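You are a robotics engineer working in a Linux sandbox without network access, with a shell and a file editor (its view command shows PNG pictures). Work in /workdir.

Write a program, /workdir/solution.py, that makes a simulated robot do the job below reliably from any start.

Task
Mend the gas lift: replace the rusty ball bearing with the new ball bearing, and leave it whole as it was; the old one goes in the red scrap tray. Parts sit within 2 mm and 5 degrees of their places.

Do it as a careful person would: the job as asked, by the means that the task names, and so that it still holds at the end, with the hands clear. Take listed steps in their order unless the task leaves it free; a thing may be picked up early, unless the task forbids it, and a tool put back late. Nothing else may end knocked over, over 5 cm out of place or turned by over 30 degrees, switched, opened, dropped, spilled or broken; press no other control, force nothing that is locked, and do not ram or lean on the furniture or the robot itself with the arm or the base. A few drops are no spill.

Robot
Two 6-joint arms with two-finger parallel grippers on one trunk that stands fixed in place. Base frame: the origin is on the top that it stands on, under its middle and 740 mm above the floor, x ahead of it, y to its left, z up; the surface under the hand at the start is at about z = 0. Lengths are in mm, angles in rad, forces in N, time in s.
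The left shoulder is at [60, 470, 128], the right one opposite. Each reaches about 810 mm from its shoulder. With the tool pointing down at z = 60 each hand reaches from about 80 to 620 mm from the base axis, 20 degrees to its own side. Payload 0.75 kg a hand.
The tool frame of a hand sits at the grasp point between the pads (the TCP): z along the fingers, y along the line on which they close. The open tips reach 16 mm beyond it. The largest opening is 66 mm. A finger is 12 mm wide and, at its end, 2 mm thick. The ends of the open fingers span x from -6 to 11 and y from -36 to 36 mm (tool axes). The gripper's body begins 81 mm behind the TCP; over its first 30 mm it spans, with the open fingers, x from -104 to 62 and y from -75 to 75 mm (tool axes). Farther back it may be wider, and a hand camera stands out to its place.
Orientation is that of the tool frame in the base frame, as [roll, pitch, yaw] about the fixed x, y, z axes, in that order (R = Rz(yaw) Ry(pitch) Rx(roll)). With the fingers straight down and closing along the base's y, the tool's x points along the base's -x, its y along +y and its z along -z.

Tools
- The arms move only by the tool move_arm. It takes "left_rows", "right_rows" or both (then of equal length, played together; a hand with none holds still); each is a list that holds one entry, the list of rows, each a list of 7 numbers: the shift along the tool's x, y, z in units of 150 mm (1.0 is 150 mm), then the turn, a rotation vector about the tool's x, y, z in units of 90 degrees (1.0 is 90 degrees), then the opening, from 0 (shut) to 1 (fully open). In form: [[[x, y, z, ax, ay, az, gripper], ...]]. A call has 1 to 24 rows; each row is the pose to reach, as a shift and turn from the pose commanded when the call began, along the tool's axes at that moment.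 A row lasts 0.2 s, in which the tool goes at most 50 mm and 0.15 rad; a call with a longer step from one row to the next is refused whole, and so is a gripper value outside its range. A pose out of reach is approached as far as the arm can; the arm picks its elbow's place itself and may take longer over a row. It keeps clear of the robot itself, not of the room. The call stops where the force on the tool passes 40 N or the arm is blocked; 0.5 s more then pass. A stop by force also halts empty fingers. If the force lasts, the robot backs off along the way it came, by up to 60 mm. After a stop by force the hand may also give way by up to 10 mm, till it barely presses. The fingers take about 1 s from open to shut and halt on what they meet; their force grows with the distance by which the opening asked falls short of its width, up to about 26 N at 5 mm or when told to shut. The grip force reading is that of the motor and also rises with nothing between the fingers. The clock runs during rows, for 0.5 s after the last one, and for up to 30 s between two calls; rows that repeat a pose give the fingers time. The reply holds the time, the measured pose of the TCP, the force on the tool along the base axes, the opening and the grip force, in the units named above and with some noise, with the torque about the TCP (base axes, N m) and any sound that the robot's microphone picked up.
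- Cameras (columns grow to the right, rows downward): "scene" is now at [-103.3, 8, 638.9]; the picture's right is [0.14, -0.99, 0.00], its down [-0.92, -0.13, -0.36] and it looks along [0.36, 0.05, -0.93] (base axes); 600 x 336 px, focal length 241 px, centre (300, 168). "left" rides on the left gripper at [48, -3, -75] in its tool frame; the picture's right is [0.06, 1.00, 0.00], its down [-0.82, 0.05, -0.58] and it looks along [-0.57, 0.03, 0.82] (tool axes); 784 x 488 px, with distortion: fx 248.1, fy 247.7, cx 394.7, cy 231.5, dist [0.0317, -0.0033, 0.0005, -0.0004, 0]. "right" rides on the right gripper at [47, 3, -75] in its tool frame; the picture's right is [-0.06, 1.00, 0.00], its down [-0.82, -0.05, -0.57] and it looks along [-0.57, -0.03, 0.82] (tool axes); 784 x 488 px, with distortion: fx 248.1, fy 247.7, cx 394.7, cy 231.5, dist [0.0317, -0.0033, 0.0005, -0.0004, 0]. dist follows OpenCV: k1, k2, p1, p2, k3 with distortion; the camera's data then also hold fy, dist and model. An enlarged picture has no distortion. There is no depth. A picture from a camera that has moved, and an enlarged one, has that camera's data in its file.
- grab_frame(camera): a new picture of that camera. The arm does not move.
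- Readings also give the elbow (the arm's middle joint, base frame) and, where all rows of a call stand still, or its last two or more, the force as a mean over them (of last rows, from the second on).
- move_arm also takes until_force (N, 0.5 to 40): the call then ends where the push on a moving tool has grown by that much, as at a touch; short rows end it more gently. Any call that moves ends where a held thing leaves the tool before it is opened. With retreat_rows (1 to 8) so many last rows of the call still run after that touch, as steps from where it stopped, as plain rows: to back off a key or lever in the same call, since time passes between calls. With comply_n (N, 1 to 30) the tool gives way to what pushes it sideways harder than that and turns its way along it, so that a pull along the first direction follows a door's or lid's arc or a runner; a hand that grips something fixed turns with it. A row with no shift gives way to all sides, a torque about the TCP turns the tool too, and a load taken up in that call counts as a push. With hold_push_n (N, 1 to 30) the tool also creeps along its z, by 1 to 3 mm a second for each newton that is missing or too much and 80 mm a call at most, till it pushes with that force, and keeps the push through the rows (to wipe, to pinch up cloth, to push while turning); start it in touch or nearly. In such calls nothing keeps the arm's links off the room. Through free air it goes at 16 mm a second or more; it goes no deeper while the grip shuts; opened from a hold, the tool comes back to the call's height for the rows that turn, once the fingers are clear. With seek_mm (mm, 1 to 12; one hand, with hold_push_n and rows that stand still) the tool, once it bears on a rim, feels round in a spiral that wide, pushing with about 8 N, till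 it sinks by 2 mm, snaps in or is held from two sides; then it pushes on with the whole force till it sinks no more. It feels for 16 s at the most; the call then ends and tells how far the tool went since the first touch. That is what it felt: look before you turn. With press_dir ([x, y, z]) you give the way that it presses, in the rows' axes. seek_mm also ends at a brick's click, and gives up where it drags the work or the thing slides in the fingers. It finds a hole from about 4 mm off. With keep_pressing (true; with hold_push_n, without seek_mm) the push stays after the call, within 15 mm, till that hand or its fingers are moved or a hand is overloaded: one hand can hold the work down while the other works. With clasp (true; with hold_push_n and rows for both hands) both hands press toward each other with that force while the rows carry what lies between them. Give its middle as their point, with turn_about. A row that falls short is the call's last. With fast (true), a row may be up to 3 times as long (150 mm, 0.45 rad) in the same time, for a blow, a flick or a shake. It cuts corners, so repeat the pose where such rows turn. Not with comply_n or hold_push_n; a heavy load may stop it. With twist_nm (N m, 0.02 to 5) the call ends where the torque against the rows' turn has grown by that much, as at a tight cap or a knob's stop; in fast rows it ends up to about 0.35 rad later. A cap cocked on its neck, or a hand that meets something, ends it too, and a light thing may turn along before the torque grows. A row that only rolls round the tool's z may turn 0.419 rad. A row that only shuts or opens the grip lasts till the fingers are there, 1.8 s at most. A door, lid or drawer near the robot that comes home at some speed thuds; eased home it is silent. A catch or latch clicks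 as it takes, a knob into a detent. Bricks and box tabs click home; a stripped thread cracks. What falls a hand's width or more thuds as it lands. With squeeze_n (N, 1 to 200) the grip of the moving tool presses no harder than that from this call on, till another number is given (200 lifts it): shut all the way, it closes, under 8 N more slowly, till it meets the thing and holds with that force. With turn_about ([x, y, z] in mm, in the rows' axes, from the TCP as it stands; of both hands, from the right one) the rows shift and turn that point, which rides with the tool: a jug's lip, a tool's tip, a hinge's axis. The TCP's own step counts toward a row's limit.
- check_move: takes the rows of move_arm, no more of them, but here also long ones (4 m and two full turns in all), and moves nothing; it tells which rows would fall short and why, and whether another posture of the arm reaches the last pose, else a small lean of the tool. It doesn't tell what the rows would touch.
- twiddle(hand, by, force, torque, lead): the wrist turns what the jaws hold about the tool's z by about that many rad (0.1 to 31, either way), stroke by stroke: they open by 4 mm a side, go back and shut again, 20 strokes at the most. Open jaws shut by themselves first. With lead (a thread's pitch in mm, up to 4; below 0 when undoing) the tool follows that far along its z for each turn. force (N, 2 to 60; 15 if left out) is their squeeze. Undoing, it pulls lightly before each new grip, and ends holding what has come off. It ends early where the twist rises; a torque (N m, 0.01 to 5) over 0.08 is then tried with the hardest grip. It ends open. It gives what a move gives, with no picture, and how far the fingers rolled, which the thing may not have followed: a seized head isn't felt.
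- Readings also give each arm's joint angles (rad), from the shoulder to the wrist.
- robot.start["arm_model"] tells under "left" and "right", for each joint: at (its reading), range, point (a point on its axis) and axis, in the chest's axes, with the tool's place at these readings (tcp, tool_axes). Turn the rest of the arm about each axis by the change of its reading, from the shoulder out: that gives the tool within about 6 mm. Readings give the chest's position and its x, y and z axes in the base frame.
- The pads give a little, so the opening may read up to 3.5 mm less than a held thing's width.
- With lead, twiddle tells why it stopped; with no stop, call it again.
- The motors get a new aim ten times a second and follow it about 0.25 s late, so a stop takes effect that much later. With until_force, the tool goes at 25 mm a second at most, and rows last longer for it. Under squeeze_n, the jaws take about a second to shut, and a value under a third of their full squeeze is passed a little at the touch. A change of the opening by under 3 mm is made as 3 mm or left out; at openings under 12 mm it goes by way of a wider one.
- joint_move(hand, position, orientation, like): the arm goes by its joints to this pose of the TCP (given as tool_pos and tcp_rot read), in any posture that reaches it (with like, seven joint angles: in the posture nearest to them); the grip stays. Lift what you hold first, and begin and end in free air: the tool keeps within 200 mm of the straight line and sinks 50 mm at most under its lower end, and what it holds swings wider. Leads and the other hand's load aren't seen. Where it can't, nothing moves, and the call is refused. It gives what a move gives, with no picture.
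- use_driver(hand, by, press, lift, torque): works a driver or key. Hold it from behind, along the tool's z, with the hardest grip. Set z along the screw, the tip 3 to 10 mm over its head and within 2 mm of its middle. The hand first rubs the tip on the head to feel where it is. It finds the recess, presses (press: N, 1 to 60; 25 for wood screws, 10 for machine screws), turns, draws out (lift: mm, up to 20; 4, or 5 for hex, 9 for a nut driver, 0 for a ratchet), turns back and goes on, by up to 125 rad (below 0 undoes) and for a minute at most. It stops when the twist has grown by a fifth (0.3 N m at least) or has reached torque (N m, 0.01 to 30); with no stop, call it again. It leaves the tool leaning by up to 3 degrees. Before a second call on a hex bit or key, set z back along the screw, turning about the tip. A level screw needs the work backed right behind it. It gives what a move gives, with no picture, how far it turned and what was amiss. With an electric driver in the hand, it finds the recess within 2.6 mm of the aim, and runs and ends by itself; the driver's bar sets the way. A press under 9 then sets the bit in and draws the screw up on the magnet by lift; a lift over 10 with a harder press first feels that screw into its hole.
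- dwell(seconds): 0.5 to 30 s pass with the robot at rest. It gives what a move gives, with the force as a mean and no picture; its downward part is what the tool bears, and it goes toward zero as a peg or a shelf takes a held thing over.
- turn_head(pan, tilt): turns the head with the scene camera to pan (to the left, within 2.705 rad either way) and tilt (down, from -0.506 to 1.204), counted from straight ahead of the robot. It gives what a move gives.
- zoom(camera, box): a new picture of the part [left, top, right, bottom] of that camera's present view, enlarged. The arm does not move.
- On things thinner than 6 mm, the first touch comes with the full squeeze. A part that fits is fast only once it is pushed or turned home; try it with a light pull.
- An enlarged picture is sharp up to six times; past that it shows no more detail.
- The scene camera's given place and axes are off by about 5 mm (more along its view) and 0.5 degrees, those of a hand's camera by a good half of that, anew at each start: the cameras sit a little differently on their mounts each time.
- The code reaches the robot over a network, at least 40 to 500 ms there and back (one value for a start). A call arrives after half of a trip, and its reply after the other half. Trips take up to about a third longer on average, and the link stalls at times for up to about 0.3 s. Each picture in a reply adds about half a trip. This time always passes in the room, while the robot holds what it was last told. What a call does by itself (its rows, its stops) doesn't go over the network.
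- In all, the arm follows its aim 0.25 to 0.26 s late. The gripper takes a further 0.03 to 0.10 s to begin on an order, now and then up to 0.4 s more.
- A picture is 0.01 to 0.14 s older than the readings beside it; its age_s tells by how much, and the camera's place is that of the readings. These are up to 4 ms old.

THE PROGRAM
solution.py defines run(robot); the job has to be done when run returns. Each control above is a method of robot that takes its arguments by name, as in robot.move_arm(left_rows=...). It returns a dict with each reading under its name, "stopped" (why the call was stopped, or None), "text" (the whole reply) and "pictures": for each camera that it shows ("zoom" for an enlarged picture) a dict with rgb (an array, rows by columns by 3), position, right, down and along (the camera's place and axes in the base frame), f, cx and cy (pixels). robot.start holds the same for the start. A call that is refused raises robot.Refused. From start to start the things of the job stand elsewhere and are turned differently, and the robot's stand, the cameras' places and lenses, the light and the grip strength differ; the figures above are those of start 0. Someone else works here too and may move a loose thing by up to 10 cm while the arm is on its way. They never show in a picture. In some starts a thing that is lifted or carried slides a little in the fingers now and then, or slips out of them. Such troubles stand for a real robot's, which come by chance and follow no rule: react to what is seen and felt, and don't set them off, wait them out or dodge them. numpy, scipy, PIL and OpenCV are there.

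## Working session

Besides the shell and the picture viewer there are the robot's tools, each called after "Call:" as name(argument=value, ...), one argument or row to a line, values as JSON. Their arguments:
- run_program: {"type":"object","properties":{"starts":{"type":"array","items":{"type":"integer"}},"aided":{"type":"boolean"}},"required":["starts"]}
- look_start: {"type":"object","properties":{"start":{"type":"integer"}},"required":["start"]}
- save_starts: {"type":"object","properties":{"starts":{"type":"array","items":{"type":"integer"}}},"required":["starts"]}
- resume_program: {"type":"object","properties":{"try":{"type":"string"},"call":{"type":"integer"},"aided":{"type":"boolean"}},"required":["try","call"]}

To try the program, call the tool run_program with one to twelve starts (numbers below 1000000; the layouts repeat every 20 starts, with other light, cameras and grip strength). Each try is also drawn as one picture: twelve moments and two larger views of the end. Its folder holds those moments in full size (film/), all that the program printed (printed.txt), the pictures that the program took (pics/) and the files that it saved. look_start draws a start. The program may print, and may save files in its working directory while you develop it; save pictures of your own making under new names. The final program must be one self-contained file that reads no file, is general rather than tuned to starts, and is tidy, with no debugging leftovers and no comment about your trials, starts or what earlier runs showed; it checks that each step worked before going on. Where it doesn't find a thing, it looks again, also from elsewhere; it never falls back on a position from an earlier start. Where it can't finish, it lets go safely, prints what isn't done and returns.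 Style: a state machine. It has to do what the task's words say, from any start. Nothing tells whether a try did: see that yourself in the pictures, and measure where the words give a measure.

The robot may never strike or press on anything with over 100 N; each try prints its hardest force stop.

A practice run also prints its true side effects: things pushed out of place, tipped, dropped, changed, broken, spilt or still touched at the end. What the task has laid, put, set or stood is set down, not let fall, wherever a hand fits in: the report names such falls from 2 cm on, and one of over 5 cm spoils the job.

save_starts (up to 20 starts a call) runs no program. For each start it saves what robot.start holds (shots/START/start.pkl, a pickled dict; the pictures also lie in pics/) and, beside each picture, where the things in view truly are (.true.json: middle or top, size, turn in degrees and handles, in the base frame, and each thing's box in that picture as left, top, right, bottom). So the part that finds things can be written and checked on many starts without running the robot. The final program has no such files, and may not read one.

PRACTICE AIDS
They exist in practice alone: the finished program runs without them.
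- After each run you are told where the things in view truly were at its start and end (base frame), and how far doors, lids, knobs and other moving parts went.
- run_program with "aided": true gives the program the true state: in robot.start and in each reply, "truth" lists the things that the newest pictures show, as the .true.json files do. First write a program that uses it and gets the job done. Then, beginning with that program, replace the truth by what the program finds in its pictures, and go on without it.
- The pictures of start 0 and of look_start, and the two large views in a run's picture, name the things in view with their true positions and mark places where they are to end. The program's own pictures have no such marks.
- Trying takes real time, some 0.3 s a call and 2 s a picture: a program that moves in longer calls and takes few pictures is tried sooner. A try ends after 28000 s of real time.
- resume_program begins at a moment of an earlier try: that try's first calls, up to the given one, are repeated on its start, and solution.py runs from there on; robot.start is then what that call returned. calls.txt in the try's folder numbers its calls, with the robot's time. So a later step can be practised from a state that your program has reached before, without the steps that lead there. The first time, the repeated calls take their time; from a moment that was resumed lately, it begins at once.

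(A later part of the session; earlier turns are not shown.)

```bash
cd /workdir && cat src/d_hand.py
```

```text
# ---------------------------------------------------------------- the hands

FULL_OPENING = 66.0
TIP_Z, TIP_X = 15.4, (-0.9, 9.2)   # the fingertip's edge in the tool frame
PAD_X = 3.5                        # the middle of a pad
WRIST, ARM_REACH = 200.0, 572.0    # tool to wrist, and shoulder to wrist with some to spare
LINK, CROOK = 302.0, 0.2           # the arm's links, and the angle by which its elbow sticks out
REST = np.array([240.0, 0, 180])   # where a hand waits, from its shoulder
TRUNK = 140.0                      # the distance from the base axis that a travelling tool keeps
BODY = lattice((83, 75, 15), (20.75, 18.75, 15)) + [-21, 0, -96]   # points of the gripper's body

# For each joint: how far friction holds it back, and how exactly it comes to rest. The arm's
# weight adds to the shoulder's friction, and makes it droop, with each mm of the tool's reach.
STICTION = np.radians([0.28, 0.0, 0.48, 0.1, 0.14, 0.2])
SCATTER = np.radians([0.13, 0.13, 0.13, 0.13, 0.13, 0.2])
RUB = np.radians([0, 0.0017, 0, 0, 0, 0])
DROOP = np.radians([0, 0.0034, 0, 0, 0, 0])


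class Trouble(Exception):
    """A step did not work."""


class Dropped(Trouble):
    """The part has left the fingers."""


class Misplaced(Trouble):
    """A fixture is not where it was."""


def finger(side, opening):
    """Corners of a finger in the tool frame: five along its outline, then its root."""
    corners = np.array([[11.8, 9.2, 0.4], [TIP_X[1], 1.6, TIP_Z], [TIP_X[1], 0, TIP_Z],
                        [TIP_X[0], 0, TIP_Z], [-10, 2.5, -9.6],
                        [-19, 5, -35], [19, 30, -35], [19, 0, -35]])
    corners[:, 1] = side * (corners[:, 1] + opening / 2)
    return corners


def carrier(side, opening):
    """Corners of the block that carries a finger, in the tool frame."""
    return lattice((22, 26, 18), (22, 26, 18)) + [0, side * (opening / 2 + 30), -58]


def finger_shape(opening):
    edges = []
    for side in (-1, 1):
        corners = finger(side, opening)
        for k in (0, 2, 3):
            inward = corners[5:].mean(0) - corners[k] if k != 2 else [0, side, 0]
            edges.append(segment(corners[k], corners[k + 1], inward, DARK, 10, slack=0.2))
    return np.vstack(edges)


def gripper(opening):
    """Points all over the fingers, the gripper's body and the wrist, in the tool frame."""
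    profile = np.array([[-81, -25, 25, 42], [-35, -19, 19, 30], [0.4, -6.4, 11.8, 9.2],
                        [TIP_Z, *TIP_X, 1.6]])
    points = []
    for z in TIP_Z - np.array([0, 3, 7, 12, 18, 26, 36, 50, 70]):
        low, high, thickness = (np.interp(z, profile[:, 0], column) for column in profile.T[1:])
        points += [[x, side * (opening / 2 + y), z] for x in np.linspace(low, high, 4)
                   for y in (0, thickness) for side in (-1, 1)]
    return np.vstack([points, BODY, *(hoop(45, z) for z in (-140, -180, -220))])


class Hand:
    """One arm with its gripper and camera.

    The arm's readings are a little wrong. Its camera measures by how much, against the
    fixture at hand: a lean of the tool and an offset. pose and aim have both put right.
    """

    def __init__(self, robot, name, kit):
        self.robot, self.name, self.kit = robot, name, kit
        self.other = None               # the other hand, which rests while this one works
        self.resting = True
        self.model = robot.start["arm_model"][name]
        self.shoulder = np.add(robot.start["chest position"], self.model["point"][1])
        self.wall = -np.inf             # the y of the wall behind the elbow
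        self.bend = np.eye(3)           # the lean, in the frame of the wrist before its roll
        self.offset = np.zeros(3)
        self.offsets = {}               # by fixture
        self.read(robot.start)
        self.command = self.reading
        self.guessed = False            # whether the command is only guessed, as after a stop
        self.sag = np.zeros(6)          # how far each joint trails, friction and droop aside
        self.grip = FULL_OPENING        # the opening last commanded
        self.heard = ""                 # the replies to its moves, with their sounds
        self.lens = View(robot.start["pictures"][name])
        self.mount = self.reading.inverse() * self.lens.pose
        self.mount_error = np.zeros(3)
        self.white = np.zeros(3, np.float32)
        self.calibrated = False
        self.held, self.hold = None, None   # the part in the fingers, and its pose in the tool

    def read(self, reply):
        rotation = Rotation.from_euler("xyz", reply[self.name + "_tcp_rot"]).as_matrix()
        self.reading = Pose(rotation, reply[self.name + "_tool_pos"])
        self.angles = np.array(reply[self.name + "_joint angles"])
        self.opening = reply[self.name + "_opening"]
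        self.roll = turn(self.angles[-1] * UP)

    @property
    def lean(self):
        return Pose(self.roll.T @ self.bend @ self.roll)

    @property
    def pose(self):
        return (self.reading * self.lean).shifted(self.offset)

    @property
    def aim(self):
        return (self.command * self.lean).shifted(self.offset)

    def uncorrected(self, pose):
        return pose.shifted(-self.offset) * self.lean.inverse()

    # ---- seeing

    def look(self, points):
        """An enlarged picture of these points."""
        self.lens.pose = self.pose * self.mount.shifted(self.mount_error)
        box = self.lens.box_round(points, self.lens.size[1] / 6)
        picture = self.robot.zoom(camera=self.name, box=box)["pictures"]["zoom"]
        self.reading = camera_pose(picture) * self.mount.inverse()
        return View(picture, self.pose * self.mount.shifted(self.mount_error), self.white)

    def mask(self, view, held=True):
        """Hide what the fingers, and the part in them, cover."""
        for side in (-1, 1):
            view.hide(self.pose(finger(side, self.opening)))
            view.hide(self.pose(carrier(side, self.opening)))
        if held and self.held:
            view.hide((self.pose * self.hold)(self.held.hull()), 6)
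        return view

    def calibrate(self):
        """Find the camera's true place from the fingertips, and its colour cast."""
        tips = np.vstack([finger(side, self.opening + 10)[:5] for side in (-1, 1)])
        view = self.look(self.pose(tips))
        guesses = [self.pose * Pose(p=shift) for shift in lattice((0, 5, 5), 5)]
        seen, share = best_fit([view], lambda eye: finger_shape(self.opening), guesses,
                               [1e-4] * 3 + [5] * 3, [8, 4, 2, 1])
        if share < 0.75:
            return False
        self.mount_error -= self.pose.inverse()(seen.p)
        background = view.log[self.mask(view).hidden == 0]
        grey = background[np.argsort(norm(chroma(background + self.white)))[:len(background) // 2]]
        self.white += np.median(grey - grey[:, 1:2], 0)
        self.calibrated = True
        return True

    def refer_to(self, fixture):
        self.offset = self.offsets.get(fixture, self.offset)

    def align(self, fixture, seen, views):
        """Correct the lean and the offset so that a fixture shows where it stands."""
        correction = fixture.pose * seen.inverse()
        true = correction * self.pose
        self.bend = self.roll @ turn(turn_of(self.reading.R.T @ true.R)) @ self.roll.T
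        self.offset = self.offsets[fixture] = true.p - self.reading.p
        for view in views:
            view.pose = correction * view.pose

    # ---- reach and room

    def facing(self, point, tilt=0.0, heading=0.0):
        """The tool pointing down, its camera looking away from the shoulder; or turned from that.

        heading turns it about the vertical, and tilt swings the fingers the way it looks.
        """
        return (turn(UP * (bearing(point - self.shoulder) + heading)) @ turn([0, -tilt, 0])
                @ np.diag([-1.0, 1.0, -1.0]))

    def spans(self, pose):
        """Whether the arm can take a pose: the wrist bent and ahead, and all off the wall."""
        wrist = pose(-WRIST * UP) - self.shoulder
        if norm(wrist) > ARM_REACH or wrist[0] < -170:
            return False
        outward = unit(wrist * [1, 1, 0])
        slope, fold = np.arctan2(wrist[2], wrist @ outward), np.arccos(norm(wrist) / (2 * LINK))
        elbow = self.shoulder + LINK * np.cos(slope + fold + CROOK) * outward
        under_forearm = np.sin(slope - fold) * outward - np.cos(slope - fold) * UP
        forearm = np.cos(slope - fold) * outward + np.sin(slope - fold) * UP
        rightmost = min(elbow[1] - abs(outward) @ [62, 10, 0], pose(BODY)[:, 1].min())
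        return (rightmost > self.wall + 15 and pose.axis @ under_forearm > 0.2
                and angle_between(pose.axis, forearm) < self.model["range"][5][1])

    def eased(self, pose):
        """The pose, tilted to or from the shoulder as little as the arm needs."""
        across = np.cross(unit((pose.p - self.shoulder) * [1, 1, 0]), UP)
        tilted = (Pose(turn(tilt * across) @ pose.R, pose.p)
                  for tilt in sorted(np.arange(-12, 18) * 0.05, key=abs))
        return next(filter(self.spans, tilted), pose)

    def over(self, point, heading=0.0, tilt=0.0):
        return self.eased(Pose(self.facing(point, tilt, heading), point))

    def unwound(self, pose):
        """The pose to pass through on the way to or from one that twists the wrist far."""
        plain = self.over(pose.p)
        return plain if norm(pose.way_to(plain)[3:]) > 1.3 else pose

    def reaches(self, poses):
        if not all(self.spans(pose) for pose in poses):
            return False
        self.other.rest()
        rows = self.rows(map(self.uncorrected, [self.unwound(poses[0]), *poses]))
        return "fall short" not in self.robot.check_move(**rows)["text"]

    def cramped(self, pose, part):
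        """How far the gripper has to rise from a pose in which it is open round a part."""
        points = gripper(min(2 * part.radius + part.play, FULL_OPENING))
        back, points = TIP_Z - points[:, 2], pose(points)
        ground = self.kit.ground(points, 1.5 + 0.1 * back, part)
        return (ground + 0.8 + 0.07 * back - points[:, 2]).max()

    def cleared(self, pose, margin, floor=0.0):
        """The pose, moved off the wall and raised well above a floor and all within a margin."""
        points = gripper(max(self.opening, self.grip))
        if self.held:
            points = np.vstack([points, self.hold(self.held.hull())])
        pose = pose.shifted([0, max(self.wall + 25 - pose(points)[:, 1].min(), 0), 0])
        points = pose(points)
        rise = (np.maximum(self.kit.ground(points, margin), floor) + 22 - points[:, 2]).max()
        return pose.shifted(max(rise, 0) * UP)

    def jacobian(self):
        """The tool's shift and turn for a small turn of each joint."""
        chain, axes, pivots = Pose(), [], []
        for axis, pivot, angle in zip(np.array(self.model["axis"]), self.model["point"],
                                      self.angles - self.model["at"]):
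            if axis.any():
                axes.append(chain.R @ axis)
                pivots.append(chain(pivot))
                chain = chain * Pose(turn(angle * axis), pivot - turn(angle * axis) @ pivot)
        return np.c_[np.cross(axes, chain(self.model["tcp"]) - pivots), axes].T

    # ---- moving

    def rows(self, commands):
        steps = [self.command.inverse() * command for command in commands]
        rows = [[*step.p / 150, *turn_of(step.R) / (np.pi / 2), self.grip / FULL_OPENING]
                for step in steps]
        return {self.name + "_rows": [np.array(rows).tolist()]}

    def play(self, poses, pace=30.0, **options):
        """Command the tool through these poses, at pace mm a row; True unless it stopped."""
        path = between([self.command, *map(self.uncorrected, poses)], pace, 0.12)
        return all(self.send(path[first:first + 24], options) for first in range(0, len(path), 24))

    def send(self, commands, options):
        before = self.angles
        reply = self.robot.move_arm(**self.rows(commands), **options)
        self.read(reply)
        self.heard += reply["text"]
        stopped = reply["stopped"] or ""
        self.guessed |= bool(stopped)
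        if "line" in stopped:
            nearest = min(commands, key=lambda pose: norm(pose.p - self.reading.p))
            self.command = Pose(nearest.R, [*nearest.p[:2], self.reading.p[2] + 2])
        elif stopped:
            self.command = self.reading
        else:
            self.command = commands[-1]
            self.learn_sag((self.angles - before)[np.any(self.model["axis"], 1)])
        if self.held and ("left the tool" in stopped
                          or self.opening < self.held.width(self.hold) - 6):
            raise Dropped(f"the {self.held.name} slipped out of the fingers")
        return not stopped

    def learn_sag(self, turned):
        jacobian, weigh = self.jacobian(), np.diag([1, 1, 1, WRIST, WRIST, WRIST])
        way = self.reading.way_to(self.command)
        lag = np.linalg.lstsq(weigh @ jacobian, weigh @ way, rcond=0.03)[0] - DROOP * jacobian[2]
        stiction = STICTION + RUB * abs(jacobian[2])
        slid = self.sag + 0.6 * (lag - stiction * np.sign(turned) - self.sag)
        self.sag = np.clip(np.where(abs(turned) > SCATTER, slid, self.sag),
                           lag - stiction - SCATTER, lag + stiction + SCATTER)

    def set_opening(self, opening):
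        self.grip = min(opening, FULL_OPENING)
        for _ in range(3):
            before = self.opening
            self.play([self.aim])
            if abs(self.opening - self.grip) < 2 or (self.grip == 0 and self.opening < before - 2):
                return

    def go_by_joints(self, command, like):
        """Take an absolute command, in the posture nearest to these joint angles."""
        orientation = Rotation.from_matrix(command.R).as_euler("xyz")
        self.read(self.robot.joint_move(hand=self.name, position=command.p.tolist(),
                                        orientation=orientation.tolist(), like=list(like)))
        self.command, self.guessed = command, False

    def rest(self):
        if not self.resting:
            self.grip = FULL_OPENING
            self.travel(self.over(self.shoulder + REST))
            self.resting = True

    def travel(self, goal):
        """Go to a pose through free air: up, over all that stands in the way, and down."""
        self.other.rest()
        self.resting, start = False, self.aim
        if norm(start.way_to(goal)[3:]) < 0.3 and apart(goal.p, start.p) < 12:
            route = [Pose(start.R, [*start.p[:2], max(start.p[2], goal.p[2])])]
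        else:
            route = self.route(start, goal)
        if not self.play(route + [goal], pace=35):
            raise Trouble(f"the {self.name} arm was stopped on its way")
        if norm(goal.p - self.pose.p) > 35:
            self.command = self.reading
            self.rise(max(REST[2] + self.shoulder[2] - self.pose.p[2], 0))
            self.go_by_joints(self.over(self.shoulder + REST), self.model["at"])
            raise Trouble(f"the {self.name} arm fell short")
        if self.guessed:
            self.go_by_joints(self.command, self.angles.tolist())

    def route(self, start, goal):
        stations = [start, self.unwound(start), self.unwound(goal), goal]
        route = [start] + between(stations, 25, 0.2, least=0)
        route = skirting(skirting(route, self.shoulder, REST[0]), np.zeros(3), TRUNK)
        loose = self.kit.column.height * (self.held is not self.kit.column)   # it may be anywhere
        route = [self.cleared(self.eased(self.cleared(pose, 40, loose)), 40) for pose in route]
        heights, steps = np.array([pose.p[2] for pose in route]), np.arange(len(route))
        return [Pose(pose.R, [*pose.p[:2], (heights - 25 * abs(steps - k)).max()])
                for k, pose in enumerate(route)]

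    def commands(self, goal, point):
        """Two commands for a straight move: one takes up the joints' friction, one arrives.

        A joint that moves comes to rest a little at random, so only those joints move that
        bring the given point of the tool nearer. None if no joint does.
        """
        pose, jacobian = self.pose, self.jacobian()
        lever = np.eye(6)
        lever[:3, 3:] = np.cross(pose.R @ point, np.eye(3))
        weigh = np.diag([1, 1, 0.6, 65, 65, 20]) @ lever
        way = pose.way_to(goal)
        options = []
        for chosen in product((0, 1), repeat=6):
            effect = weigh @ jacobian * chosen
            turns = np.linalg.lstsq(effect, weigh @ way, rcond=1e-6)[0] * chosen
            cost = norm(weigh @ way - effect @ turns) ** 2 + ((effect * SCATTER) ** 2).sum()
            options.append((cost + (15 * turns[3]) ** 2, turns))   # spare the forearm's roll
        turns = min(options, key=lambda option: option[0])[1]
        if not turns.any():
            return None
        sag = self.sag + DROOP * jacobian[2]
        friction = (STICTION + RUB * abs(jacobian[2])) * np.sign(turns)
        return (pose.moved(jacobian @ (sag + 0.7 * friction)),
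                goal.moved(jacobian @ (sag + friction + turns) - way))

    def steer(self, goal, point=np.zeros(3), tolerance=0.6, tries=8, pace=15):
        """Bring a point of the tool, and its orientation, exactly to a pose near by."""
        idle = 0
        for _ in range(tries):
            before = self.pose
            miss = goal(point) - before(point)
            tilt = norm(before.way_to(goal)[3:5])
            there = max(norm(miss[:2]), 0.7 * abs(miss[2]), 50 * tilt) < tolerance
            commands = None if there else self.commands(goal, point)
            if commands is None:
                return
            free = self.play(commands, pace)
            idle += norm(miss) > 4 and norm(self.pose(point) - before(point)) < 1.5
            if idle > 1 or not free:
                raise Trouble(f"the {self.name} hand met something")

    def land(self, goal):
        """Go down to a pose, or nearly so where the floor is higher than it seemed."""
        sag = self.sag
        try:
            self.steer(goal.shifted(3 * UP), tolerance=0.8)
            self.steer(goal, tolerance=0.8, tries=2)
        except Trouble:
            if norm(goal.p - self.pose.p) > 10:
                raise
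            self.sag = sag
            self.rise(1.5)

    def rise(self, height):
        self.steer(self.pose.shifted(height * UP), tries=1)

    def press(self, goal, point, force):
        """Move down towards a pose till the tool meets this force; True if it did."""
        if self.guessed:
            end = self.aim.shifted((goal.p[2] - self.pose.p[2] - 5) * UP)
        else:
            ready, end = self.commands(goal, point) or (self.aim, goal)
            self.play([ready])
        return not self.play([end], pace=4, until_force=force)

    def feel_for_hole(self):
        """Push down lightly and feel round in a spiral till the held part sinks."""
        self.play([self.aim] * 2, hold_push_n=8, seek_mm=5, press_dir=(-self.command.R[2]).tolist())
        self.command, self.guessed = self.reading, True
```

```bash
cd /workdir && for s in 55 70 61; do echo "## $s"; grep "^==\|Trouble" runs/039_start$s/log.txt | awk 'BEGIN{ORS=""} /== (next|insp|sear|reco|surv|grasp)/{print " " substr($2,1,2) "-" substr($3,1,3) "@" $NF; next} /Trouble/{print "\n" $0 "\n"}' | cut -c1-1200; echo; done; cat dev/drop.py
```

```text
## 55
 su--@0 ne--@8 se-new@8 in-new@9 ne-new@12 gr-ret@17 in-ret@34 ne-ret@38 gr-bra@43 in-bra@64 ne-bra@68 gr-col@73 in-col@119 ne-col@122 gr-bri@127 in-bri@146 ne-bri@150 gr-rus@156 in-rus@179 ne-rus@183 gr-rus@190 in-rus@215 ne-rus@219 gr-new@246 in-new@265 ne-new@269 gr-new@282 in-new@310 ne-new@314 gr-bri@319 in-bri@353 ne-bri@357 gr-col@361 in-col@406 ne-col@410 gr-bra@415 in-bra@442 ne-bra@446 gr-ret@451 in-ret@478 ne-ret@482

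## 70
 su--@0 ne--@8 se-new@8 in-new@9 ne-new@16 gr-ret@21 in-ret@39 ne-ret@43 gr-bra@48 in-bra@70 ne-bra@74 gr-col@79 in-col@121 ne-col@124 gr-bri@129 in-bri@152 ne-bri@156 gr-rus@162 in-rus@188 ne-rus@192 gr-rus@199 in-rus@223 ne-rus@227 gr-new@255 in-new@275 ne-new@279 gr-new@293 in-new@325 ne-new@329 gr-bri@334 in-bri@364 ne-bri@368 gr-col@372 in-col@421 ne-col@425 gr-bra@430 in-bra@460 ne-bra@464 gr-ret@469 in-ret@504 ne-ret@508

## 61
 su--@0 ne--@8 se-new@8 in-new@9 ne-new@15 gr-ret@20 in-ret@42 ne-ret@46 gr-bra@52 in-bra@73 ne-bra@77 gr-col@82 in-col@123 ne-col@126 gr-bri@131 in-bri@155 ne-bri@159 gr-rus@167 in-rus@192 ne-rus@196 gr-rus@203 in-rus@228 ne-rus@232 gr-new@239
Trouble in SET_DOWN: the new bearing does not go down the rod
 re-new@280 in-new@296 ne-new@303 gr-new@308 in-new@343 ne-new@347 gr-bri@352 in-bri@383 ne-bri@387 gr-col@391 in-col@438 ne-col@442 gr-bra@447 in-bra@481 ne-bra@485 gr-ret@490 in-ret@521 ne-ret@525


def _scenario():
    import pickle,json
    plan=json.load(open('/workdir/dev/drop.json')); carry=Job.carry; nxt=Job.next; st={}
    def setup(job):
        for k,v in plan.items():
            s=pickle.load(open(f'/workdir/shots/{int(k)%20}/start.pkl','rb'))
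            if np.allclose(s['right_tool_pos'],job.robot.start['right_tool_pos'],atol=3): st['todo']=list(v)
    def c(self):
        if 'todo' not in st: setup(self)
        for item in st['todo']:
            name,share=item
            if self.part.name.startswith(name):
                st['todo'].remove(item); h=self.hand; site=self.move.target
                route=h.route(h.aim,self.placing_pose(site,self.planner.threading(self.part,site)+HOVER))
                h.play(route[:max(1,int(share*len(route)))],pace=35); print('INJECT',name,h.pose.p)
                held,h.held=h.held,None; h.set_opening(h.opening+10); h.set_opening(0); h.held=held
                raise Dropped('injected')
        return carry(self)
    def n(self):
        if st.get('todo')==[] and all(p.site and not p.fallen for p in self.kit.parts): print('RECOVERED'); return State.END
        return nxt(self)
    Job.carry=c; Job.next=n
```

```bash
cd /workdir && awk '/== next rusty call 232/{f=1} /== next new call 303/{f=0} f' runs/039_start61/log.txt | grep -v "mv check" | awk '{$1=$1};1' | sed -E 's/(\.[0-9])[0-9]([] ])/\1\2/g' | cut -c1-175 | head -80
```

```text
== next rusty call 232
233 mv l 17 [ 116.0 177.9 -233.5] -> [293.2, 473.4, 304.6] F [-3.9, -1.8, -4.2] o 65.9
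PLAN right tilt 20 heading 0 from [198.6 120.1 31. ] lean 0 to [ 202.0 -157.3 132. ] lean 0 stand cpu 0.1
== approach new call 235
236 mv r 24 [108.7 512.8 183.2] -> [213.6, 53.4, 139.1] F [-2.5, -7.2, -1.9] o 38.9
237 mv r 5 [-37.4 33.2 70.8] -> [202.9, 126.5, 90.8] F [0.8, 0.6, 2.3] o 38.9
fit#65 board [70] share 1.0 moved [-1.1 -2.3 0.6] [ 0.0 0.1 -0.4] at [246.9 68.2 0.6]
fit#66 P:new [71] share 0.8 moved [-0.6 0.7 -0.0] [-0. -0. 0.] at [197.9 120.9 30.9] lean 0 n 1 col [-0.3 0.4]
== grasp new call 239
240 mv r 4 [ 8.3 -2.6 21.3] -> [202.4, 125.4, 63.3] F [1.4, 4.7, 1.0] o 38.9
241 mv r 2 [-2.4 -0.3 6.6] -> [202.7, 126.8, 57.8] F [-2.6, -9.6, -0.2] o 38.9
242 mv r 2 [ -6.0 0.7 -11.0] -> [203.0, 128.1, 60.6] F [-2.4, -4.6, -1.8] o 38.9
miss [-0.1 -0.5 -0.2] 8
fit#67 P:new [72] share 0.8 moved [ 0.6 -0.2 -0.0] [ 0. -0. 0.] at [198.5 120.6 30.9] lean 0 n 1 col [-0.3 0.5]
244 mv r 3 [11.8 -1.8 17.3] -> [203.2, 127.4, 46.1] F [2.1, 5.5, 0.7] o 38.9
miss [ 0.3 -0.0 -0.6] 8
245 mv r 2 [ 4.5 -0.3 10.5] -> [202.8, 127.8, 43.3] F [0.9, 1.4, 1.6] o 38.9
246 mv r 2 [ -6.5 -0.1 -11.1] -> [202.4, 126.2, 44.5] F [-1.7, -5.9, -2.0] o 38.9
miss [ 1.1 1.1 -2.0] 2
247 mv r 1 [0. 0. 0.] -> [204.0, 126.7, 45.0] F [-0.9, -5.3, -0.4] o 23.8
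== lift new call 247
fit#68 P:new [73] share 0.8 moved [-0.5 -0.3 1.7] [-0.7 -0.8 0.2] at [ 4.2 -0.3 11.0] lean 160 n 1 col [-0.2 0.4]
249 mv r 2 [ -8.5 0.8 -18.5] -> [204.3, 127.1, 52.5] F [-0.4, 0.6, -4.0] o 23.8
250 mv r 2 [ 4.1 -0.5 7.3 ] -> [203.8, 126.9, 54.7] F [-1.7, -5.5, -1.3] o 23.8
miss [0.3 0.0 0.2] 2
251 mv r 2 [ -6.5 1.3 -17.3 ] -> [204.1, 127.3, 67.1] F [3.0, 9.2, -0.5] o 23.8
252 mv r 3 [11.4 -1.4 20.4 ] -> [204.4, 127.0, 62.9] F [-0.3, -1.3, 1.3] o 23.8
miss [-0.2 -0.0 2.0] 2
== carry new call 252
253 mv r 17 [ 188.7 -53.7 -252. ] -> [194.9, -147.1, 217.9] F [2.2, 4.6, 2.0] o 23.8
== line_up new call 253
fit#69 P:new [74] share 0.7 moved [ 0.5 0.2 -1.2] [ 0.4 1.7 -0.2 ] at [ 4.7 -0.1 9.7] lean 159 n 1 col [-0.3 0.4]
fit#70 stand [75] share 0.9 moved [ 1.0 -0.2 0.2] [-0.1 -0.0 -0.0] at [ 203.0 -157.6 0.2]
fit#71 stand_shape [75, 76] share 0.9 moved [ 0.0 -0.0 -0.1] [ 0.2 -0.1 -0.0] at [ 202.0 -157.4 -0.1]
257 mv r 4 [11.2 -4.7 30.9] -> [197.6, -150.3, 186.3] F [2.4, 4.9, 1.1] o 23.8
258 mv r 2 [-1.9 1.9 6.6] -> [198.5, -149.0, 182.0] F [-2.0, -2.5, -0.9] o 23.8
259 mv r 2 [-1.2 -0.0 -8.2] -> [197.2, -150.3, 184.7] F [1.3, 1.9, -2.6] o 23.8
miss [ 1.2 1.0 -0.5] 3
fit#72 P:new [77] share 0.7 moved [ 0.1 0.0 -0.2] [ 0.0 0.1 -0.0] at [ 4.8 -0.0 9.4] lean 158 n 1 col [-0.3 0.5]
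fit#73 stand [78] share 0.8 moved [ 0.9 -0.2 0.5] [-0.2 0.1 -0.4] at [ 203.0 -157.6 0.5]
fit#74 stand_shape [78, 79] share 1.0 moved [-0.0 -0.0 -0.0] [ 0.1 -0.2 -0.0] at [ 202.0 -157.4 -0.0]
263 mv r 2 [ 0.2 -1.6 9.4] -> [199.9, -149.2, 181.0] F [-1.2, -2.7, -0.1] o 23.8
264 mv r 2 [-0.8 1.1 -7.7] -> [198.7, -149.8, 182.8] F [0.1, 0.0, -4.1] o 23.8
265 mv r 2 [-0.9 -0.0 3.2] -> [199.4, -148.5, 184.0] F [0.5, -0.7, -1.5] o 23.8
266 mv r 2 [ 0.9 -0.2 4.0] -> [199.3, -147.7, 182.7] F [-1.4, -3.0, -1.8] o 23.8
267 mv r 2 [ 0.3 -0.3 -3.5] -> [199.1, -147.5, 182.8] F [0.7, 1.3, -1.0] o 23.8
268 mv r 2 [ 0.5 -0.5 -0.0] -> [200.4, -149.1, 182.4] F [0.3, -1.0, -1.7] o 23.8
269 mv r 2 [-0.6 1.2 0.0] -> [198.3, -147.8, 182.6] F [-0.4, 1.7, -0.5] o 23.8
270 mv r 2 [-0.4 -1.6 -0.0] -> [199.1, -148.0, 182.7] F [-1.1, -0.5, -1.8] o 23.8
miss [ 0.4 -0.9 -0.3] 8
== set_down new call 270
gap 38.3 [-0.4 0.9]
271 mv r 1 [2.4 1.2 3.8] -> [200.2, -147.8, 182.7] F [-1.5, -1.3, 0.7] o 23.8
272 mv r 13 [20.6 -2.4 45.8 ] {'until_force': 6} -> [200.9, -145.7, 179.1] F [1.0, 1.6, 1.4] o 23.8 (right hand): the force on the tool changed by as muc
gap 34.7 [1.5 3.4]
273 mv r 13 [19.3 -1.8 45.7] {'until_force': 9} -> [199.9, -147.8, 175.9] F [-1.2, -3.3, -2.7] o 23.8 (right hand): the force on the tool changed by as muc
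gap 31.5 [0.4 1.2]
274 mv r 12 [18.1 -1.6 42.7] {'until_force': 12} -> [201.0, -146.4, 171.8] F [0.8, 1.0, -4.0] o 23.4 (right hand): the force on the tool changed by as muc
gap 27.4 [1.7 2.8]
275 mv r 11 [16.5 -1.5 39.0] {'until_force': 12} -> [201.2, -145.9, 171.7] F [1.3, 1.4, -3.8] o 23.4 (right hand): the force on the tool changed by as muc
gap 27.3 [1.9 3.2]
gap 27.3 [1.9 3.2]
276 mv r 2 [0. 0. 0.] {'hold_push_n': 8, 'seek_mm': 5, 'press_dir': [0.3898016025431344, -0.03621701118670752, 0.9201864152200395]} -> [201.5, -145.8, 167.5] F [-0.4, -2.3, 0.
gap 23.1 [2.3 3.5 ]
277 mv r 10 [15.3 -1.2 34.8] {'until_force': 6} -> [201.5, -145.8, 167.6] F [0.1, -1.7, -2.3] o 23.0 (right hand): the force on the tool changed by as muc
gap 23.2 [2.3 3.5]
278 mv r 10 [15.4 -1.2 34.9] {'until_force': 9} -> [201.5, -145.9, 167.7] F [0.1, 1.1, -1.9] o 23.0 (right hand): the force on the tool changed by as muc
gap 23.3 [2.3 3.5 ]
279 mv r 10 [15.4 -1.2 35.0] {'until_force': 12} -> [201.7, -145.6, 167.4] F [-0.8, 0.8, -1.2] o 23.0 (right hand): the force on the tool changed by as muc
gap 23.0 [2.5 3.8]
280 mv r 10 [15.3 -1.2 34.7] {'until_force': 12} -> [201.8, -145.4, 167.2] F [0.6, 0.9, -4.1] o 23.0 (right hand): the force on the tool changed by as muc
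gap 22.8 [2.6 4.0]
gap 22.8 [2.6 4.0]
Trouble in SET_DOWN: the new bearing does not go down the rod
== recover new call 280
== lift new call 281
fit#75 P:new [80] share 0.0 moved [ 2.1 -0.4 1.2] [-0. 0.1 -0. ] at [ 7.0 -0.5 10.6] lean 158 n 1 col [-0.2 0.4]
fit#76 P:new [80] share 0.0 moved [-7.5 0.8 -4.3] [-0.6 1.5 0.2] at [-2.6 0.7 5.1] lean 157 n 7 col [ 0.1 -0.2]
283 mv r 2 [-15.6 0.1 -20.1 ] -> [204.1, -142.5, 185.2] F [0.7, -0.3, -4.3] o 23.0
284 mv r 2 [11.2 0.2 9.2] -> [200.8, -144.0, 180.8] F [0.6, 1.2, 1.8] o 23.0
```

```bash
cd /workdir && cat src/b_vision.py | sed -n '1,223p'; cat dev/drop.json; cat dev/ed.py
```

```text
# ---------------------------------------------------------------- pictures and outlines

# A tone weighs the logarithms of red, green and blue; it is higher inside an outline.
GREEN = np.array([-1.0, 1.2, -0.2])
WOOD = np.array([1.0, 0.0, -1.0])
RED = np.array([1.0, -1.0, 0.0])
DARK = -np.ones(3) / 3
ANY = np.zeros(3)


class View:
    """An undistorted picture with the pose of its camera."""

    def __init__(self, picture, pose=None, white=0.0):
        self.log = np.log(picture["rgb"].astype(np.float32) + 10) - white
        self.focal = picture["f"]
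        self.centre = np.array([picture["cx"], picture["cy"]]) - 0.5
        self.pose = pose or camera_pose(picture)
        self.size = np.array(self.log.shape[1::-1])
        self.hidden = np.zeros(self.log.shape[:2], np.float32)
        self.edge_images = {}

    def project(self, points):
        local = (np.asarray(points, float) - self.pose.p) @ self.pose.R
        return local[..., :2] / np.maximum(local[..., 2:], 1) * self.focal + self.centre

    def hide(self, points, margin=4):
        """Mark what lies behind the hull of these points as not visible."""
        hull = cv2.convexHull(np.clip(self.project(points), -2e4, 2e4).astype(np.int32))
        cv2.fillConvexPoly(self.hidden, hull, 1)
        cv2.polylines(self.hidden, [hull], True, 1, 2 * margin)

    def sample(self, pixels, image=None):
        """Log colours at these pixels, and whether each is hidden or off the picture."""
        x, y = pixels[..., 0].astype(np.float32), pixels[..., 1].astype(np.float32)
        image = self.log if image is None else image
        return (cv2.remap(image, x, y, cv2.INTER_LINEAR, borderMode=cv2.BORDER_REPLICATE),
                cv2.remap(self.hidden, x, y, cv2.INTER_LINEAR, borderValue=1) > 0)

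    def scale(self, point):
        """Pixels per mm at a point."""
        return self.focal / norm(point - self.pose.p)

    def plan(self, middle, half, step):
        """The picture laid flat round a point: colours, what is hidden, and the places."""
        grid = middle + lattice((*half, 0), step).reshape(2 * round(half[1] / step) + 1, -1, 3)
        smooth = cv2.GaussianBlur(self.log, (0, 0), max(0.4 * step * self.scale(middle), 0.3))
        return *self.sample(self.project(grid), smooth), grid

    def is_plain(self, middle, radius):
        """Whether what shows of a level disc is all of one colour."""
        log, hidden, grid = self.plan(middle, (radius, radius), 1)
        hidden = cv2.dilate(hidden.astype(np.uint8), np.ones((5, 5))) > 0
        colours = chroma(log[~hidden & (norm(grid - middle) < radius)])
        return len(colours) < 50 or (norm(colours - np.median(colours, 0)) > 0.2).mean() < 0.08

    def edges(self, sigma):
        """At each pixel, the doubled direction of the edge there; short where there is none."""
        if sigma not in self.edge_images:
            smooth = cv2.GaussianBlur(self.log, (0, 0), sigma) * sigma / 3.2
            dx, dy = cv2.Sobel(smooth, cv2.CV_32F, 1, 0), cv2.Sobel(smooth, cv2.CV_32F, 0, 1)
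            doubled = np.dstack([(dx ** 2 - dy ** 2).mean(2), 2 * (dx * dy).mean(2)])
            strength = (dx ** 2 + dy ** 2).mean(2, keepdims=True)
            self.edge_images[sigma] = doubled / (strength + 0.06 ** 2)
        return self.edge_images[sigma]

    def box_round(self, points, least):
        """A zoom box that holds these points and is at least so many pixels high."""
        pixels = np.clip(self.project(points), 0, self.size)
        low, high = pixels.min(0), pixels.max(0)
        half = self.size / 2 * min(max(*((high - low) / self.size), least / self.size[1]), 1)
        middle = np.clip((low + high) / 2, half, self.size - half)
        return [int(round(value)) for value in (*(middle - half), *(middle + half))]


def camera_pose(picture):
    axes = np.array([picture["right"], picture["down"], picture["along"]]).T
    return Pose(Rotation.from_matrix(axes).as_matrix(), picture["position"])


# An outline is an array with a row for each of its points: the place, the tangent, the
# direction to the inside, the tone and the slack (by how many mm the point may be off).

def outline(points, tangents, inwards, tone, slack):
    columns = [np.broadcast_to(c, points.shape) for c in (points, tangents, inwards, tone)]
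    return np.c_[(*columns, np.full(len(points), slack))]


def segment(a, b, inward, tone, count, slack=0.0):
    a, b = np.array(a, float), np.array(b, float)
    points = a + (b - a) * np.linspace(0.06, 0.94, count)[:, None]
    return outline(points, unit(b - a), inward, tone, slack)


def circle(radius, z, slack=0.0, count=48):
    outwards = hoop(1, 0, count)
    return outline(hoop(radius, z, count), np.cross(UP, outwards), -outwards, ANY, slack)


def flanks(radius, low, high, eye, count, slack=0.0):
    """The two sides of an upright cylinder as they show from the eye."""
    spread = np.arccos(radius / max(norm(eye[:2]), 1.15 * radius))
    sides = []
    for angle in bearing(eye) + np.array([-spread, spread]):
        outward = np.array([np.cos(angle), np.sin(angle), 0])
        sides.append(segment(radius * outward + low * UP, radius * outward + high * UP,
                             -outward, ANY, count, slack))
    return np.vstack(sides)


def slab(half, low, high, eye, tone):
    """A flat box: the lower edge of the sides that face the eye, the upper of the others."""
    sides = []
    for outward in hoop(1, 0, 4):
        along = np.cross(UP, outward)
        out, length = abs(outward[:2]) @ half, abs(along[:2]) @ half
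        middle = out * outward + UP * (low if eye @ outward > out else high)
        sides.append(segment(middle - length * along, middle + length * along,
                             -outward, tone, 30))
    return np.vstack(sides)


def unhidden(edges, eye, cylinders):
    """Drop the points that upright cylinders (radius, low, high) hide from the eye."""
    points, keep = edges[:, :3], np.ones(len(edges), bool)
    rays = eye - points
    nearest = -(points[:, :2] * rays[:, :2]).sum(1) / (rays[:, :2] ** 2).sum(1)
    for radius, low, high in cylinders:
        crossings = (np.array([[low], [high]]) - points[:, 2]) / rays[:, 2]
        enter, leave = np.clip(np.sort(crossings, 0), 0, 1)
        passing = points[:, :2] + np.clip(nearest, enter, leave)[:, None] * rays[:, :2]
        margin = np.where(points[:, 2] > low - 0.01, -0.05, 0.8)
        keep &= (leave - enter < 1e-3) | (norm(passing) > radius + margin)
    return edges[keep]


def measure(view, edges, pose, reach):
    """Look for the picture's edge within reach (mm) across each point of an outline."""
    points = pose(edges[:, :3])
    pixels = view.project(points)
    tangent = unit(view.project(points + 0.1 * edges[:, 3:6] @ pose.R.T) - pixels)
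    inward = view.project(points + 0.1 * edges[:, 6:9] @ pose.R.T) - pixels
    normal = tangent[:, ::-1] * [1, -1]
    normal *= np.where((inward * normal).sum(1) < 0, -1, 1)[:, None]
    local = (points - view.pose.p) @ view.pose.R
    scale = view.focal / np.maximum(local[:, 2], 1)
    span = np.maximum(reach * scale, 2.5)

    ticks, tick = np.linspace(-1.5, 1.5, 49, retstep=True)
    lines = pixels[:, None] + (span[:, None] * ticks)[..., None] * normal[:, None]
    samples = [view.sample(lines + side * tangent[:, None]) for side in (-1.5, 0, 1.5)]
    blur = max(1.5, 1 / (np.median(span) * tick))
    slope = gaussian_filter1d(np.mean([colours for colours, _ in samples], 0), blur,
                              axis=1, order=1, mode="nearest") * 2.5 * blur
    hidden = gaussian_filter1d(samples[1][1].astype(float), blur, axis=1) > 0.02
    tone = edges[:, None, 9:12]
    step = np.where(tone.any(2), (slope * tone).sum(2), 0.6 * norm(slope))
    peak = (step >= np.roll(step, 1, 1)) & (step > np.roll(step, -1, 1))
    score = np.where(peak & ~hidden & (abs(ticks) <= 1), step * (1 - ticks ** 2 / 2), 0)
    rows, best = np.arange(len(points)), np.clip(score.argmax(1), 1, 47)
    before, at, after = (step[rows, best + k] for k in (-1, 0, 1))
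    fraction = np.clip((before - after) / np.minimum(2 * (before + after) - 4 * at, -1e-9),
                       -0.5, 0.5)

    gradient = np.c_[normal, -(normal * local[:, :2]).sum(1) / np.maximum(local[:, 2], 1)]
    gradient = gradient * scale[:, None] @ view.pose.R.T
    visible = ~hidden[:, 24] & (local[:, 2] > 5)
    return {"shift": (ticks[best] + fraction * tick) * span, "span": span, "visible": visible,
            "trust": np.where(visible & (score[rows, best] > 0.06),
                              np.minimum(score[rows, best] / 0.15, 1), 0),
            "noise": np.hypot(0.7, edges[:, 12] * scale),
            "jacobian": np.c_[np.cross(points - pose.p, gradient), gradient]}


def fit(views, shape, pose, spread, reaches):
    """Move a pose till shape(eye) lies on the edges in the views.

    spread tells how far the pose may turn about and shift along each axis. Returns the
    pose and the share of the outline's visible points that found their edge.
    """
    prior, moved = np.diag(1 / np.square(spread)), np.zeros(6)
    for reach in reaches:
        found = [measure(view, shape(pose.inverse()(view.pose.p)), pose, reach)
                 for view in views]
        m = {key: np.concatenate([one[key] for one in found]) for key in found[0]}
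        jacobian, change = m["jacobian"], np.zeros(6)
        for strictness in (0.6, 0.4, 0.25, 0.15, 0.1, 0.1):
            tolerance = np.maximum(strictness * m["span"], 1.5 * m["noise"])
            miss = (m["shift"] - jacobian @ change) / tolerance
            weighted = jacobian.T * (m["trust"] / (2 * m["noise"] * (1 + miss ** 2)) ** 2)
            change = np.linalg.solve(weighted @ jacobian + prior,
                                     weighted @ m["shift"] - prior @ moved)
        moved += change
        pose = Pose(turn(change[:3]) @ pose.R, pose.p + change[3:])
    met = (m["trust"] > 0) & (abs(m["shift"] - jacobian @ change) < 2.5 * m["noise"])
    return pose, met.sum() / max(m["visible"].sum(), 30)


def best_fit(views, shape, poses, spread, reaches):
    return max((fit(views, shape, pose, spread, reaches) for pose in poses),
               key=lambda result: result[1])


def chroma(log):
    """Red and blue against green, which shade does not change."""
    return np.stack([log[..., 0] - log[..., 1], log[..., 2] - log[..., 1]], -1)


def match(view, shape, pose, shifts, blur):
    """How well (up to 1) a shape lies on the picture's edges at each shift of its pose."""
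    edges = shape(pose.inverse()(view.pose.p))
    points = pose(edges[:, :3])
    tangent = unit(view.project(points + 0.1 * edges[:, 3:6] @ pose.R.T) - view.project(points))
    across = np.c_[tangent[:, 1] ** 2 - tangent[:, 0] ** 2, -2 * tangent.prod(1)]
    image = view.edges(max(round(2 * blur * view.scale(pose.p)) / 2, 0.7))
    scores = []
    for some in np.array_split(shifts, len(shifts) // 2000 + 1):
        found, hidden = view.sample(view.project(points + some[:, None]), image)
        count = np.maximum((~hidden).sum(1), len(points) / 2)
        scores.append(((found * across).sum(2) * ~hidden).sum(1) / count)
    return np.concatenate(scores)


{"3":[["col",0.5]],"4":[["col",0.6]],"9":[["col",0.4]],"7":[["ret",0.65]],"11":[["col",0.5]],"13":[["ret",0.4]]}
def sub(f,a,b):
    f='/workdir/'+f; s=open(f).read(); assert s.count(a)==1,(f,a,s.count(a)); open(f,'w').write(s.replace(a,b))
def cut(f,a,b,new):
    f='/workdir/'+f; s=open(f).read(); assert s.count(a)==1,(f,a,s.count(a)); i=s.index(a); j=s.index(b,i+1); open(f,'w').write(s[:i]+new+s[j:])
A,B,C,D,H,P,J=['src/'+n+'.py' for n in('a_geometry','b_vision','c_things','d_hand','e_head','f_plan','g_job')]
```

```bash
cd /workdir && (sed -n '1239,1272p' runs/039_start58/log.txt; echo ...; sed -n '1379,1420p' runs/039_start58/log.txt) | grep -v "mv check" | awk '{$1=$1};1' | sed -E 's/(\.[0-9])[0-9]([] ])/\1\2/g' | cut -c1-165; grep -n "taken" dev/*.py
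```

```text
PLAN right tilt -40 heading 100 from [ 284.0 -383.0 25.1] lean 89 to [ 323.4 -542.7 23.7] lean 90 None cpu 2.3
== approach column call 1525
1526 mv r 2 [ 0.0 -3.8 -3.2] -> [312.3, -428.1, 146.5] F [-1.8, -2.4, -1.7] o 61.4
fit#169 P:column [150] share 0.7 moved [0.0 0.3 0.4] [0.2 0.1 0.0] at [ 284.0 -382.6 25.5] lean 89 n 1 col [-0.0 0.0]
== grasp column call 1527
1528 mv r 6 [-45.3 -2.9 43.7] -> [320.0, -421.4, 86.4] F [1.1, 0.5, 1.9] o 61.4
1529 mv r 2 [ 0.9 3.2 -1.8] -> [316.3, -423.7, 85.9] F [3.2, 3.5, -0.9] o 61.4
1530 mv r 2 [-1.1 -3.9 -0.6] -> [318.2, -422.2, 85.2] F [2.5, 2.0, -1.6] o 61.4
miss [ 0.1 -0.1 0.9] 8
fit#170 P:column [151] share 0.6 moved [ 2.1 1.2 -0.8] [ 1.5 0.6 -0.9] at [ 286.2 -381.4 24.8] lean 87 n 1 col [-0.0 0.0]
1532 mv r 4 [-29.1 4.9 33.1] -> [318.4, -424.5, 44.8] F [0.4, 1.8, 1.7] o 61.4
1533 mv r 2 [-3.1 -3.0 -3.8] -> [318.5, -422.4, 44.0] F [1.5, 0.7, 0.9] o 61.4
1534 mv r 2 [ 0.7 -0.7 1.0] -> [318.7, -421.4, 43.2] F [-0.6, 0.3, 0.1] o 61.4
1535 mv r 2 [ 0.6 0.0 -0. ] -> [319.7, -421.6, 43.9] F [1.7, -0.3, 0.0] o 61.4
miss [0.2 0.2 0.1] 8
1536 mv r 2 [-3.3 0.4 3.1] -> [320.8, -421.0, 40.9] F [0.9, 0.1, 1.7] o 61.4
1537 mv r 2 [ 1.1 -0.7 -2.0] -> [319.1, -421.1, 39.5] F [0.8, 0.1, -2.5] o 61.4
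miss [ 0.8 -0.2 1.5] 2
1538 mv r 1 [0. 0. 0.] -> [318.7, -421.4, 39.7] F [0.9, 0.9, 0.3] o 49.2
== lift column call 1538
fit#171 P:column [152] share 0.8 moved [-2.2 0.4 1.6] [ 0.5 0.2 -0.6] at [-28.8 0.4 -20.8] lean 130 n 1 col [-0.0 0.0]
1540 mv r 2 [ 8.4 -1.5 -8.9] -> [318.2, -420.9, 49.4] F [0.6, 1.1, -5.2] o 49.2
miss [ 0.8 -1.0 0.7] 2
1541 mv r 2 [ 7.4 -2.5 -7.9] -> [318.0, -422.4, 59.1] F [-0.9, -1.5, -6.5] o 49.2
miss [1.0 0.4 1.0] 2
== carry column call 1541
1542 mv r 24 [110.9 26.9 10.3] -> [324.8, -510.3, 127.5] F [-4.1, 0.7, -4.4] o 49.2
1543 mv r 22 [-13.3 -69.4 17.9] -> [336.0, -584.6, 112.6] F [3.2, -0.4, -2.0] o 49.2
== line_up column call 1543
fit#172 P:column [153] share 0.8 moved [ 0.0 0.0 -0.0] [ 0. -0.1 -0. ] at [-28.8 0.4 -20.9] lean 130 n 1 col [-0.0 0.0]
1546 mv r 5 [-35.7 10.3 40.6] -> [324.5, -583.3, 63.3] F [0.9, 0.6, 2.2] o 46.2
1547 mv r 2 [-2.2 -3.3 -3.4] -> [325.9, -583.9, 67.0] F [-2.5, -0.4, 13.9] o 35.5
Trouble in LINE_UP: the column slipped out of the fingers
== recover column call 1547
...
PLAN right tilt -35 heading 91 from [ 492.2 -688.0 23.8] lean 90 to [ 396.3 -697.0 23.7] lean 90 None cpu 0.5
== approach column call 1766
1767 mv r 24 [-89.3 -12.3 -12.8] -> [526.6, -629.5, 145.1] F [2.4, -0.5, 2.3] o 62.2
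1768 mv r 7 [ 1.1 -11.8 44.9] -> [526.0, -653.7, 107.9] F [0.6, 0.0, 1.3] o 62.2
fit#188 P:column [168] share 0.7 moved [-1.7 -1.3 6.8] [ 0.3 -0.1 -0.4] at [ 490.5 -689.3 30.6] lean 91 n 1 col [-0. 0.0]
== grasp column call 1769
1770 mv r 3 [-12.8 -1.3 19.5] -> [525.7, -652.3, 79.5] F [-8.4, 1.0, -0.6] o 62.2
1771 mv r 2 [ 7.9 -3.3 -5.1] -> [527.6, -655.0, 82.5] F [-4.8, 1.2, -0.3] o 62.2
miss [-0.6 0.2 -0.4] 8
fit#189 P:column [169] share 0.5 moved [ 1.9 -0.5 0.3] [-0.4 0.1 0.1] at [ 492.4 -689.9 24.2 ] lean 90 n 1 col [-0.0 0.0]
1773 mv r 5 [-31.7 5.0 37.8] -> [529.5, -655.8, 42.0] F [1.2, -0.4, 1.7] o 62.2
1774 mv r 2 [-0.6 -1.5 -0.9] -> [529.3, -655.4, 41.1] F [-4.9, 0.9, 1.5] o 62.2
miss [-0.5 0.1 -1.1] 8
1775 mv r 2 [-1.4 0.4 2.1] -> [528.3, -655.3, 37.0] F [-5.3, -0.1, 0.8] o 62.2
miss [ 0.4 0.0 -0.0] 2
1776 mv r 1 [0. 0. 0.] -> [528.7, -655.3, 36.7] F [-7.0, 0.9, 0.6] o 48.1
== lift column call 1776
fit#190 P:column [170] share 0.8 moved [ 0.0 -0.2 -1.9 ] [-0.0 -0.5 0.0] at [36.3 -0.3 24.4] lean 54 n 1 col [-0.0 0. ]
1778 mv r 2 [ 15.1 -3.5 -17.8 ] -> [528.4, -655.5, 44.7] F [3.8, 0.8, -6.0] o 48.1
miss [ 0.3 -0.0 2.0] 2
1779 mv r 2 [ 7.1 -0.4 -8.2] -> [528.2, -655.3, 56.1] F [3.7, 0.6, -4.9] o 48.1
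miss [ 0.5 -0.2 0.6] 2
== carry column call 1779
1780 mv r 24 [-18.7 118.0 -26.0] -> [518.5, -610.5, 62.9] F [-11.6, 2.0, 5.1] o 48.1 (right hand): the force on the tool passed its limit
Trouble in CARRY: the right arm was stopped on its way
== recover column call 1780
== give_up column call 1780
Not done: not in place on the gas lift: column, brass washer, retaining cap.
1781 mv r 11 [-24.8 2.4 44.6] {'until_force': 10} -> [522.0, -620.3, 63.4] F [0.7, -1.0, -2.3] o 48.1 (right hand): the force on the tool changed by as muc
1782 mv r 1 [0. 0. 0.] -> [520.3, -619.6, 64.3] F [-6.0, 0.8, -1.0] o 65.9
1783 mv r 9 [ 53.2 -11.2 -102.9] -> [524.4, -616.6, 173.0] F [-6.0, -0.3, -4.1] o 65.9
miss [ -4.1 -3. -11.2] 1
1784 mv r 14 [151.5 216.5 -97.4] -> [316.2, -483.3, 313.9] F [4.4, -1.5, 3.0] o 65.9
1785 mv joint [ 320.2 -477.2 319.8] [318.4, -476.7, 314.4]
dev/blocked.py:11:            done=True; j.planner.taken.append(m.target.pose.p); out=[]
dev/rings.py:14:        p=[kit.brass,kit.cap,kit.bright,kit.new,kit.rusty][trial%5]; j.planner.taken=[]; state(kit,p,True)
dev/topple.py:23:        p.site=kit.loose_site(p,p.resting(axis,pt+g.max()*UP)); out=[]; t=time.time(); j.planner.taken=[]; p.fallen=True
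```

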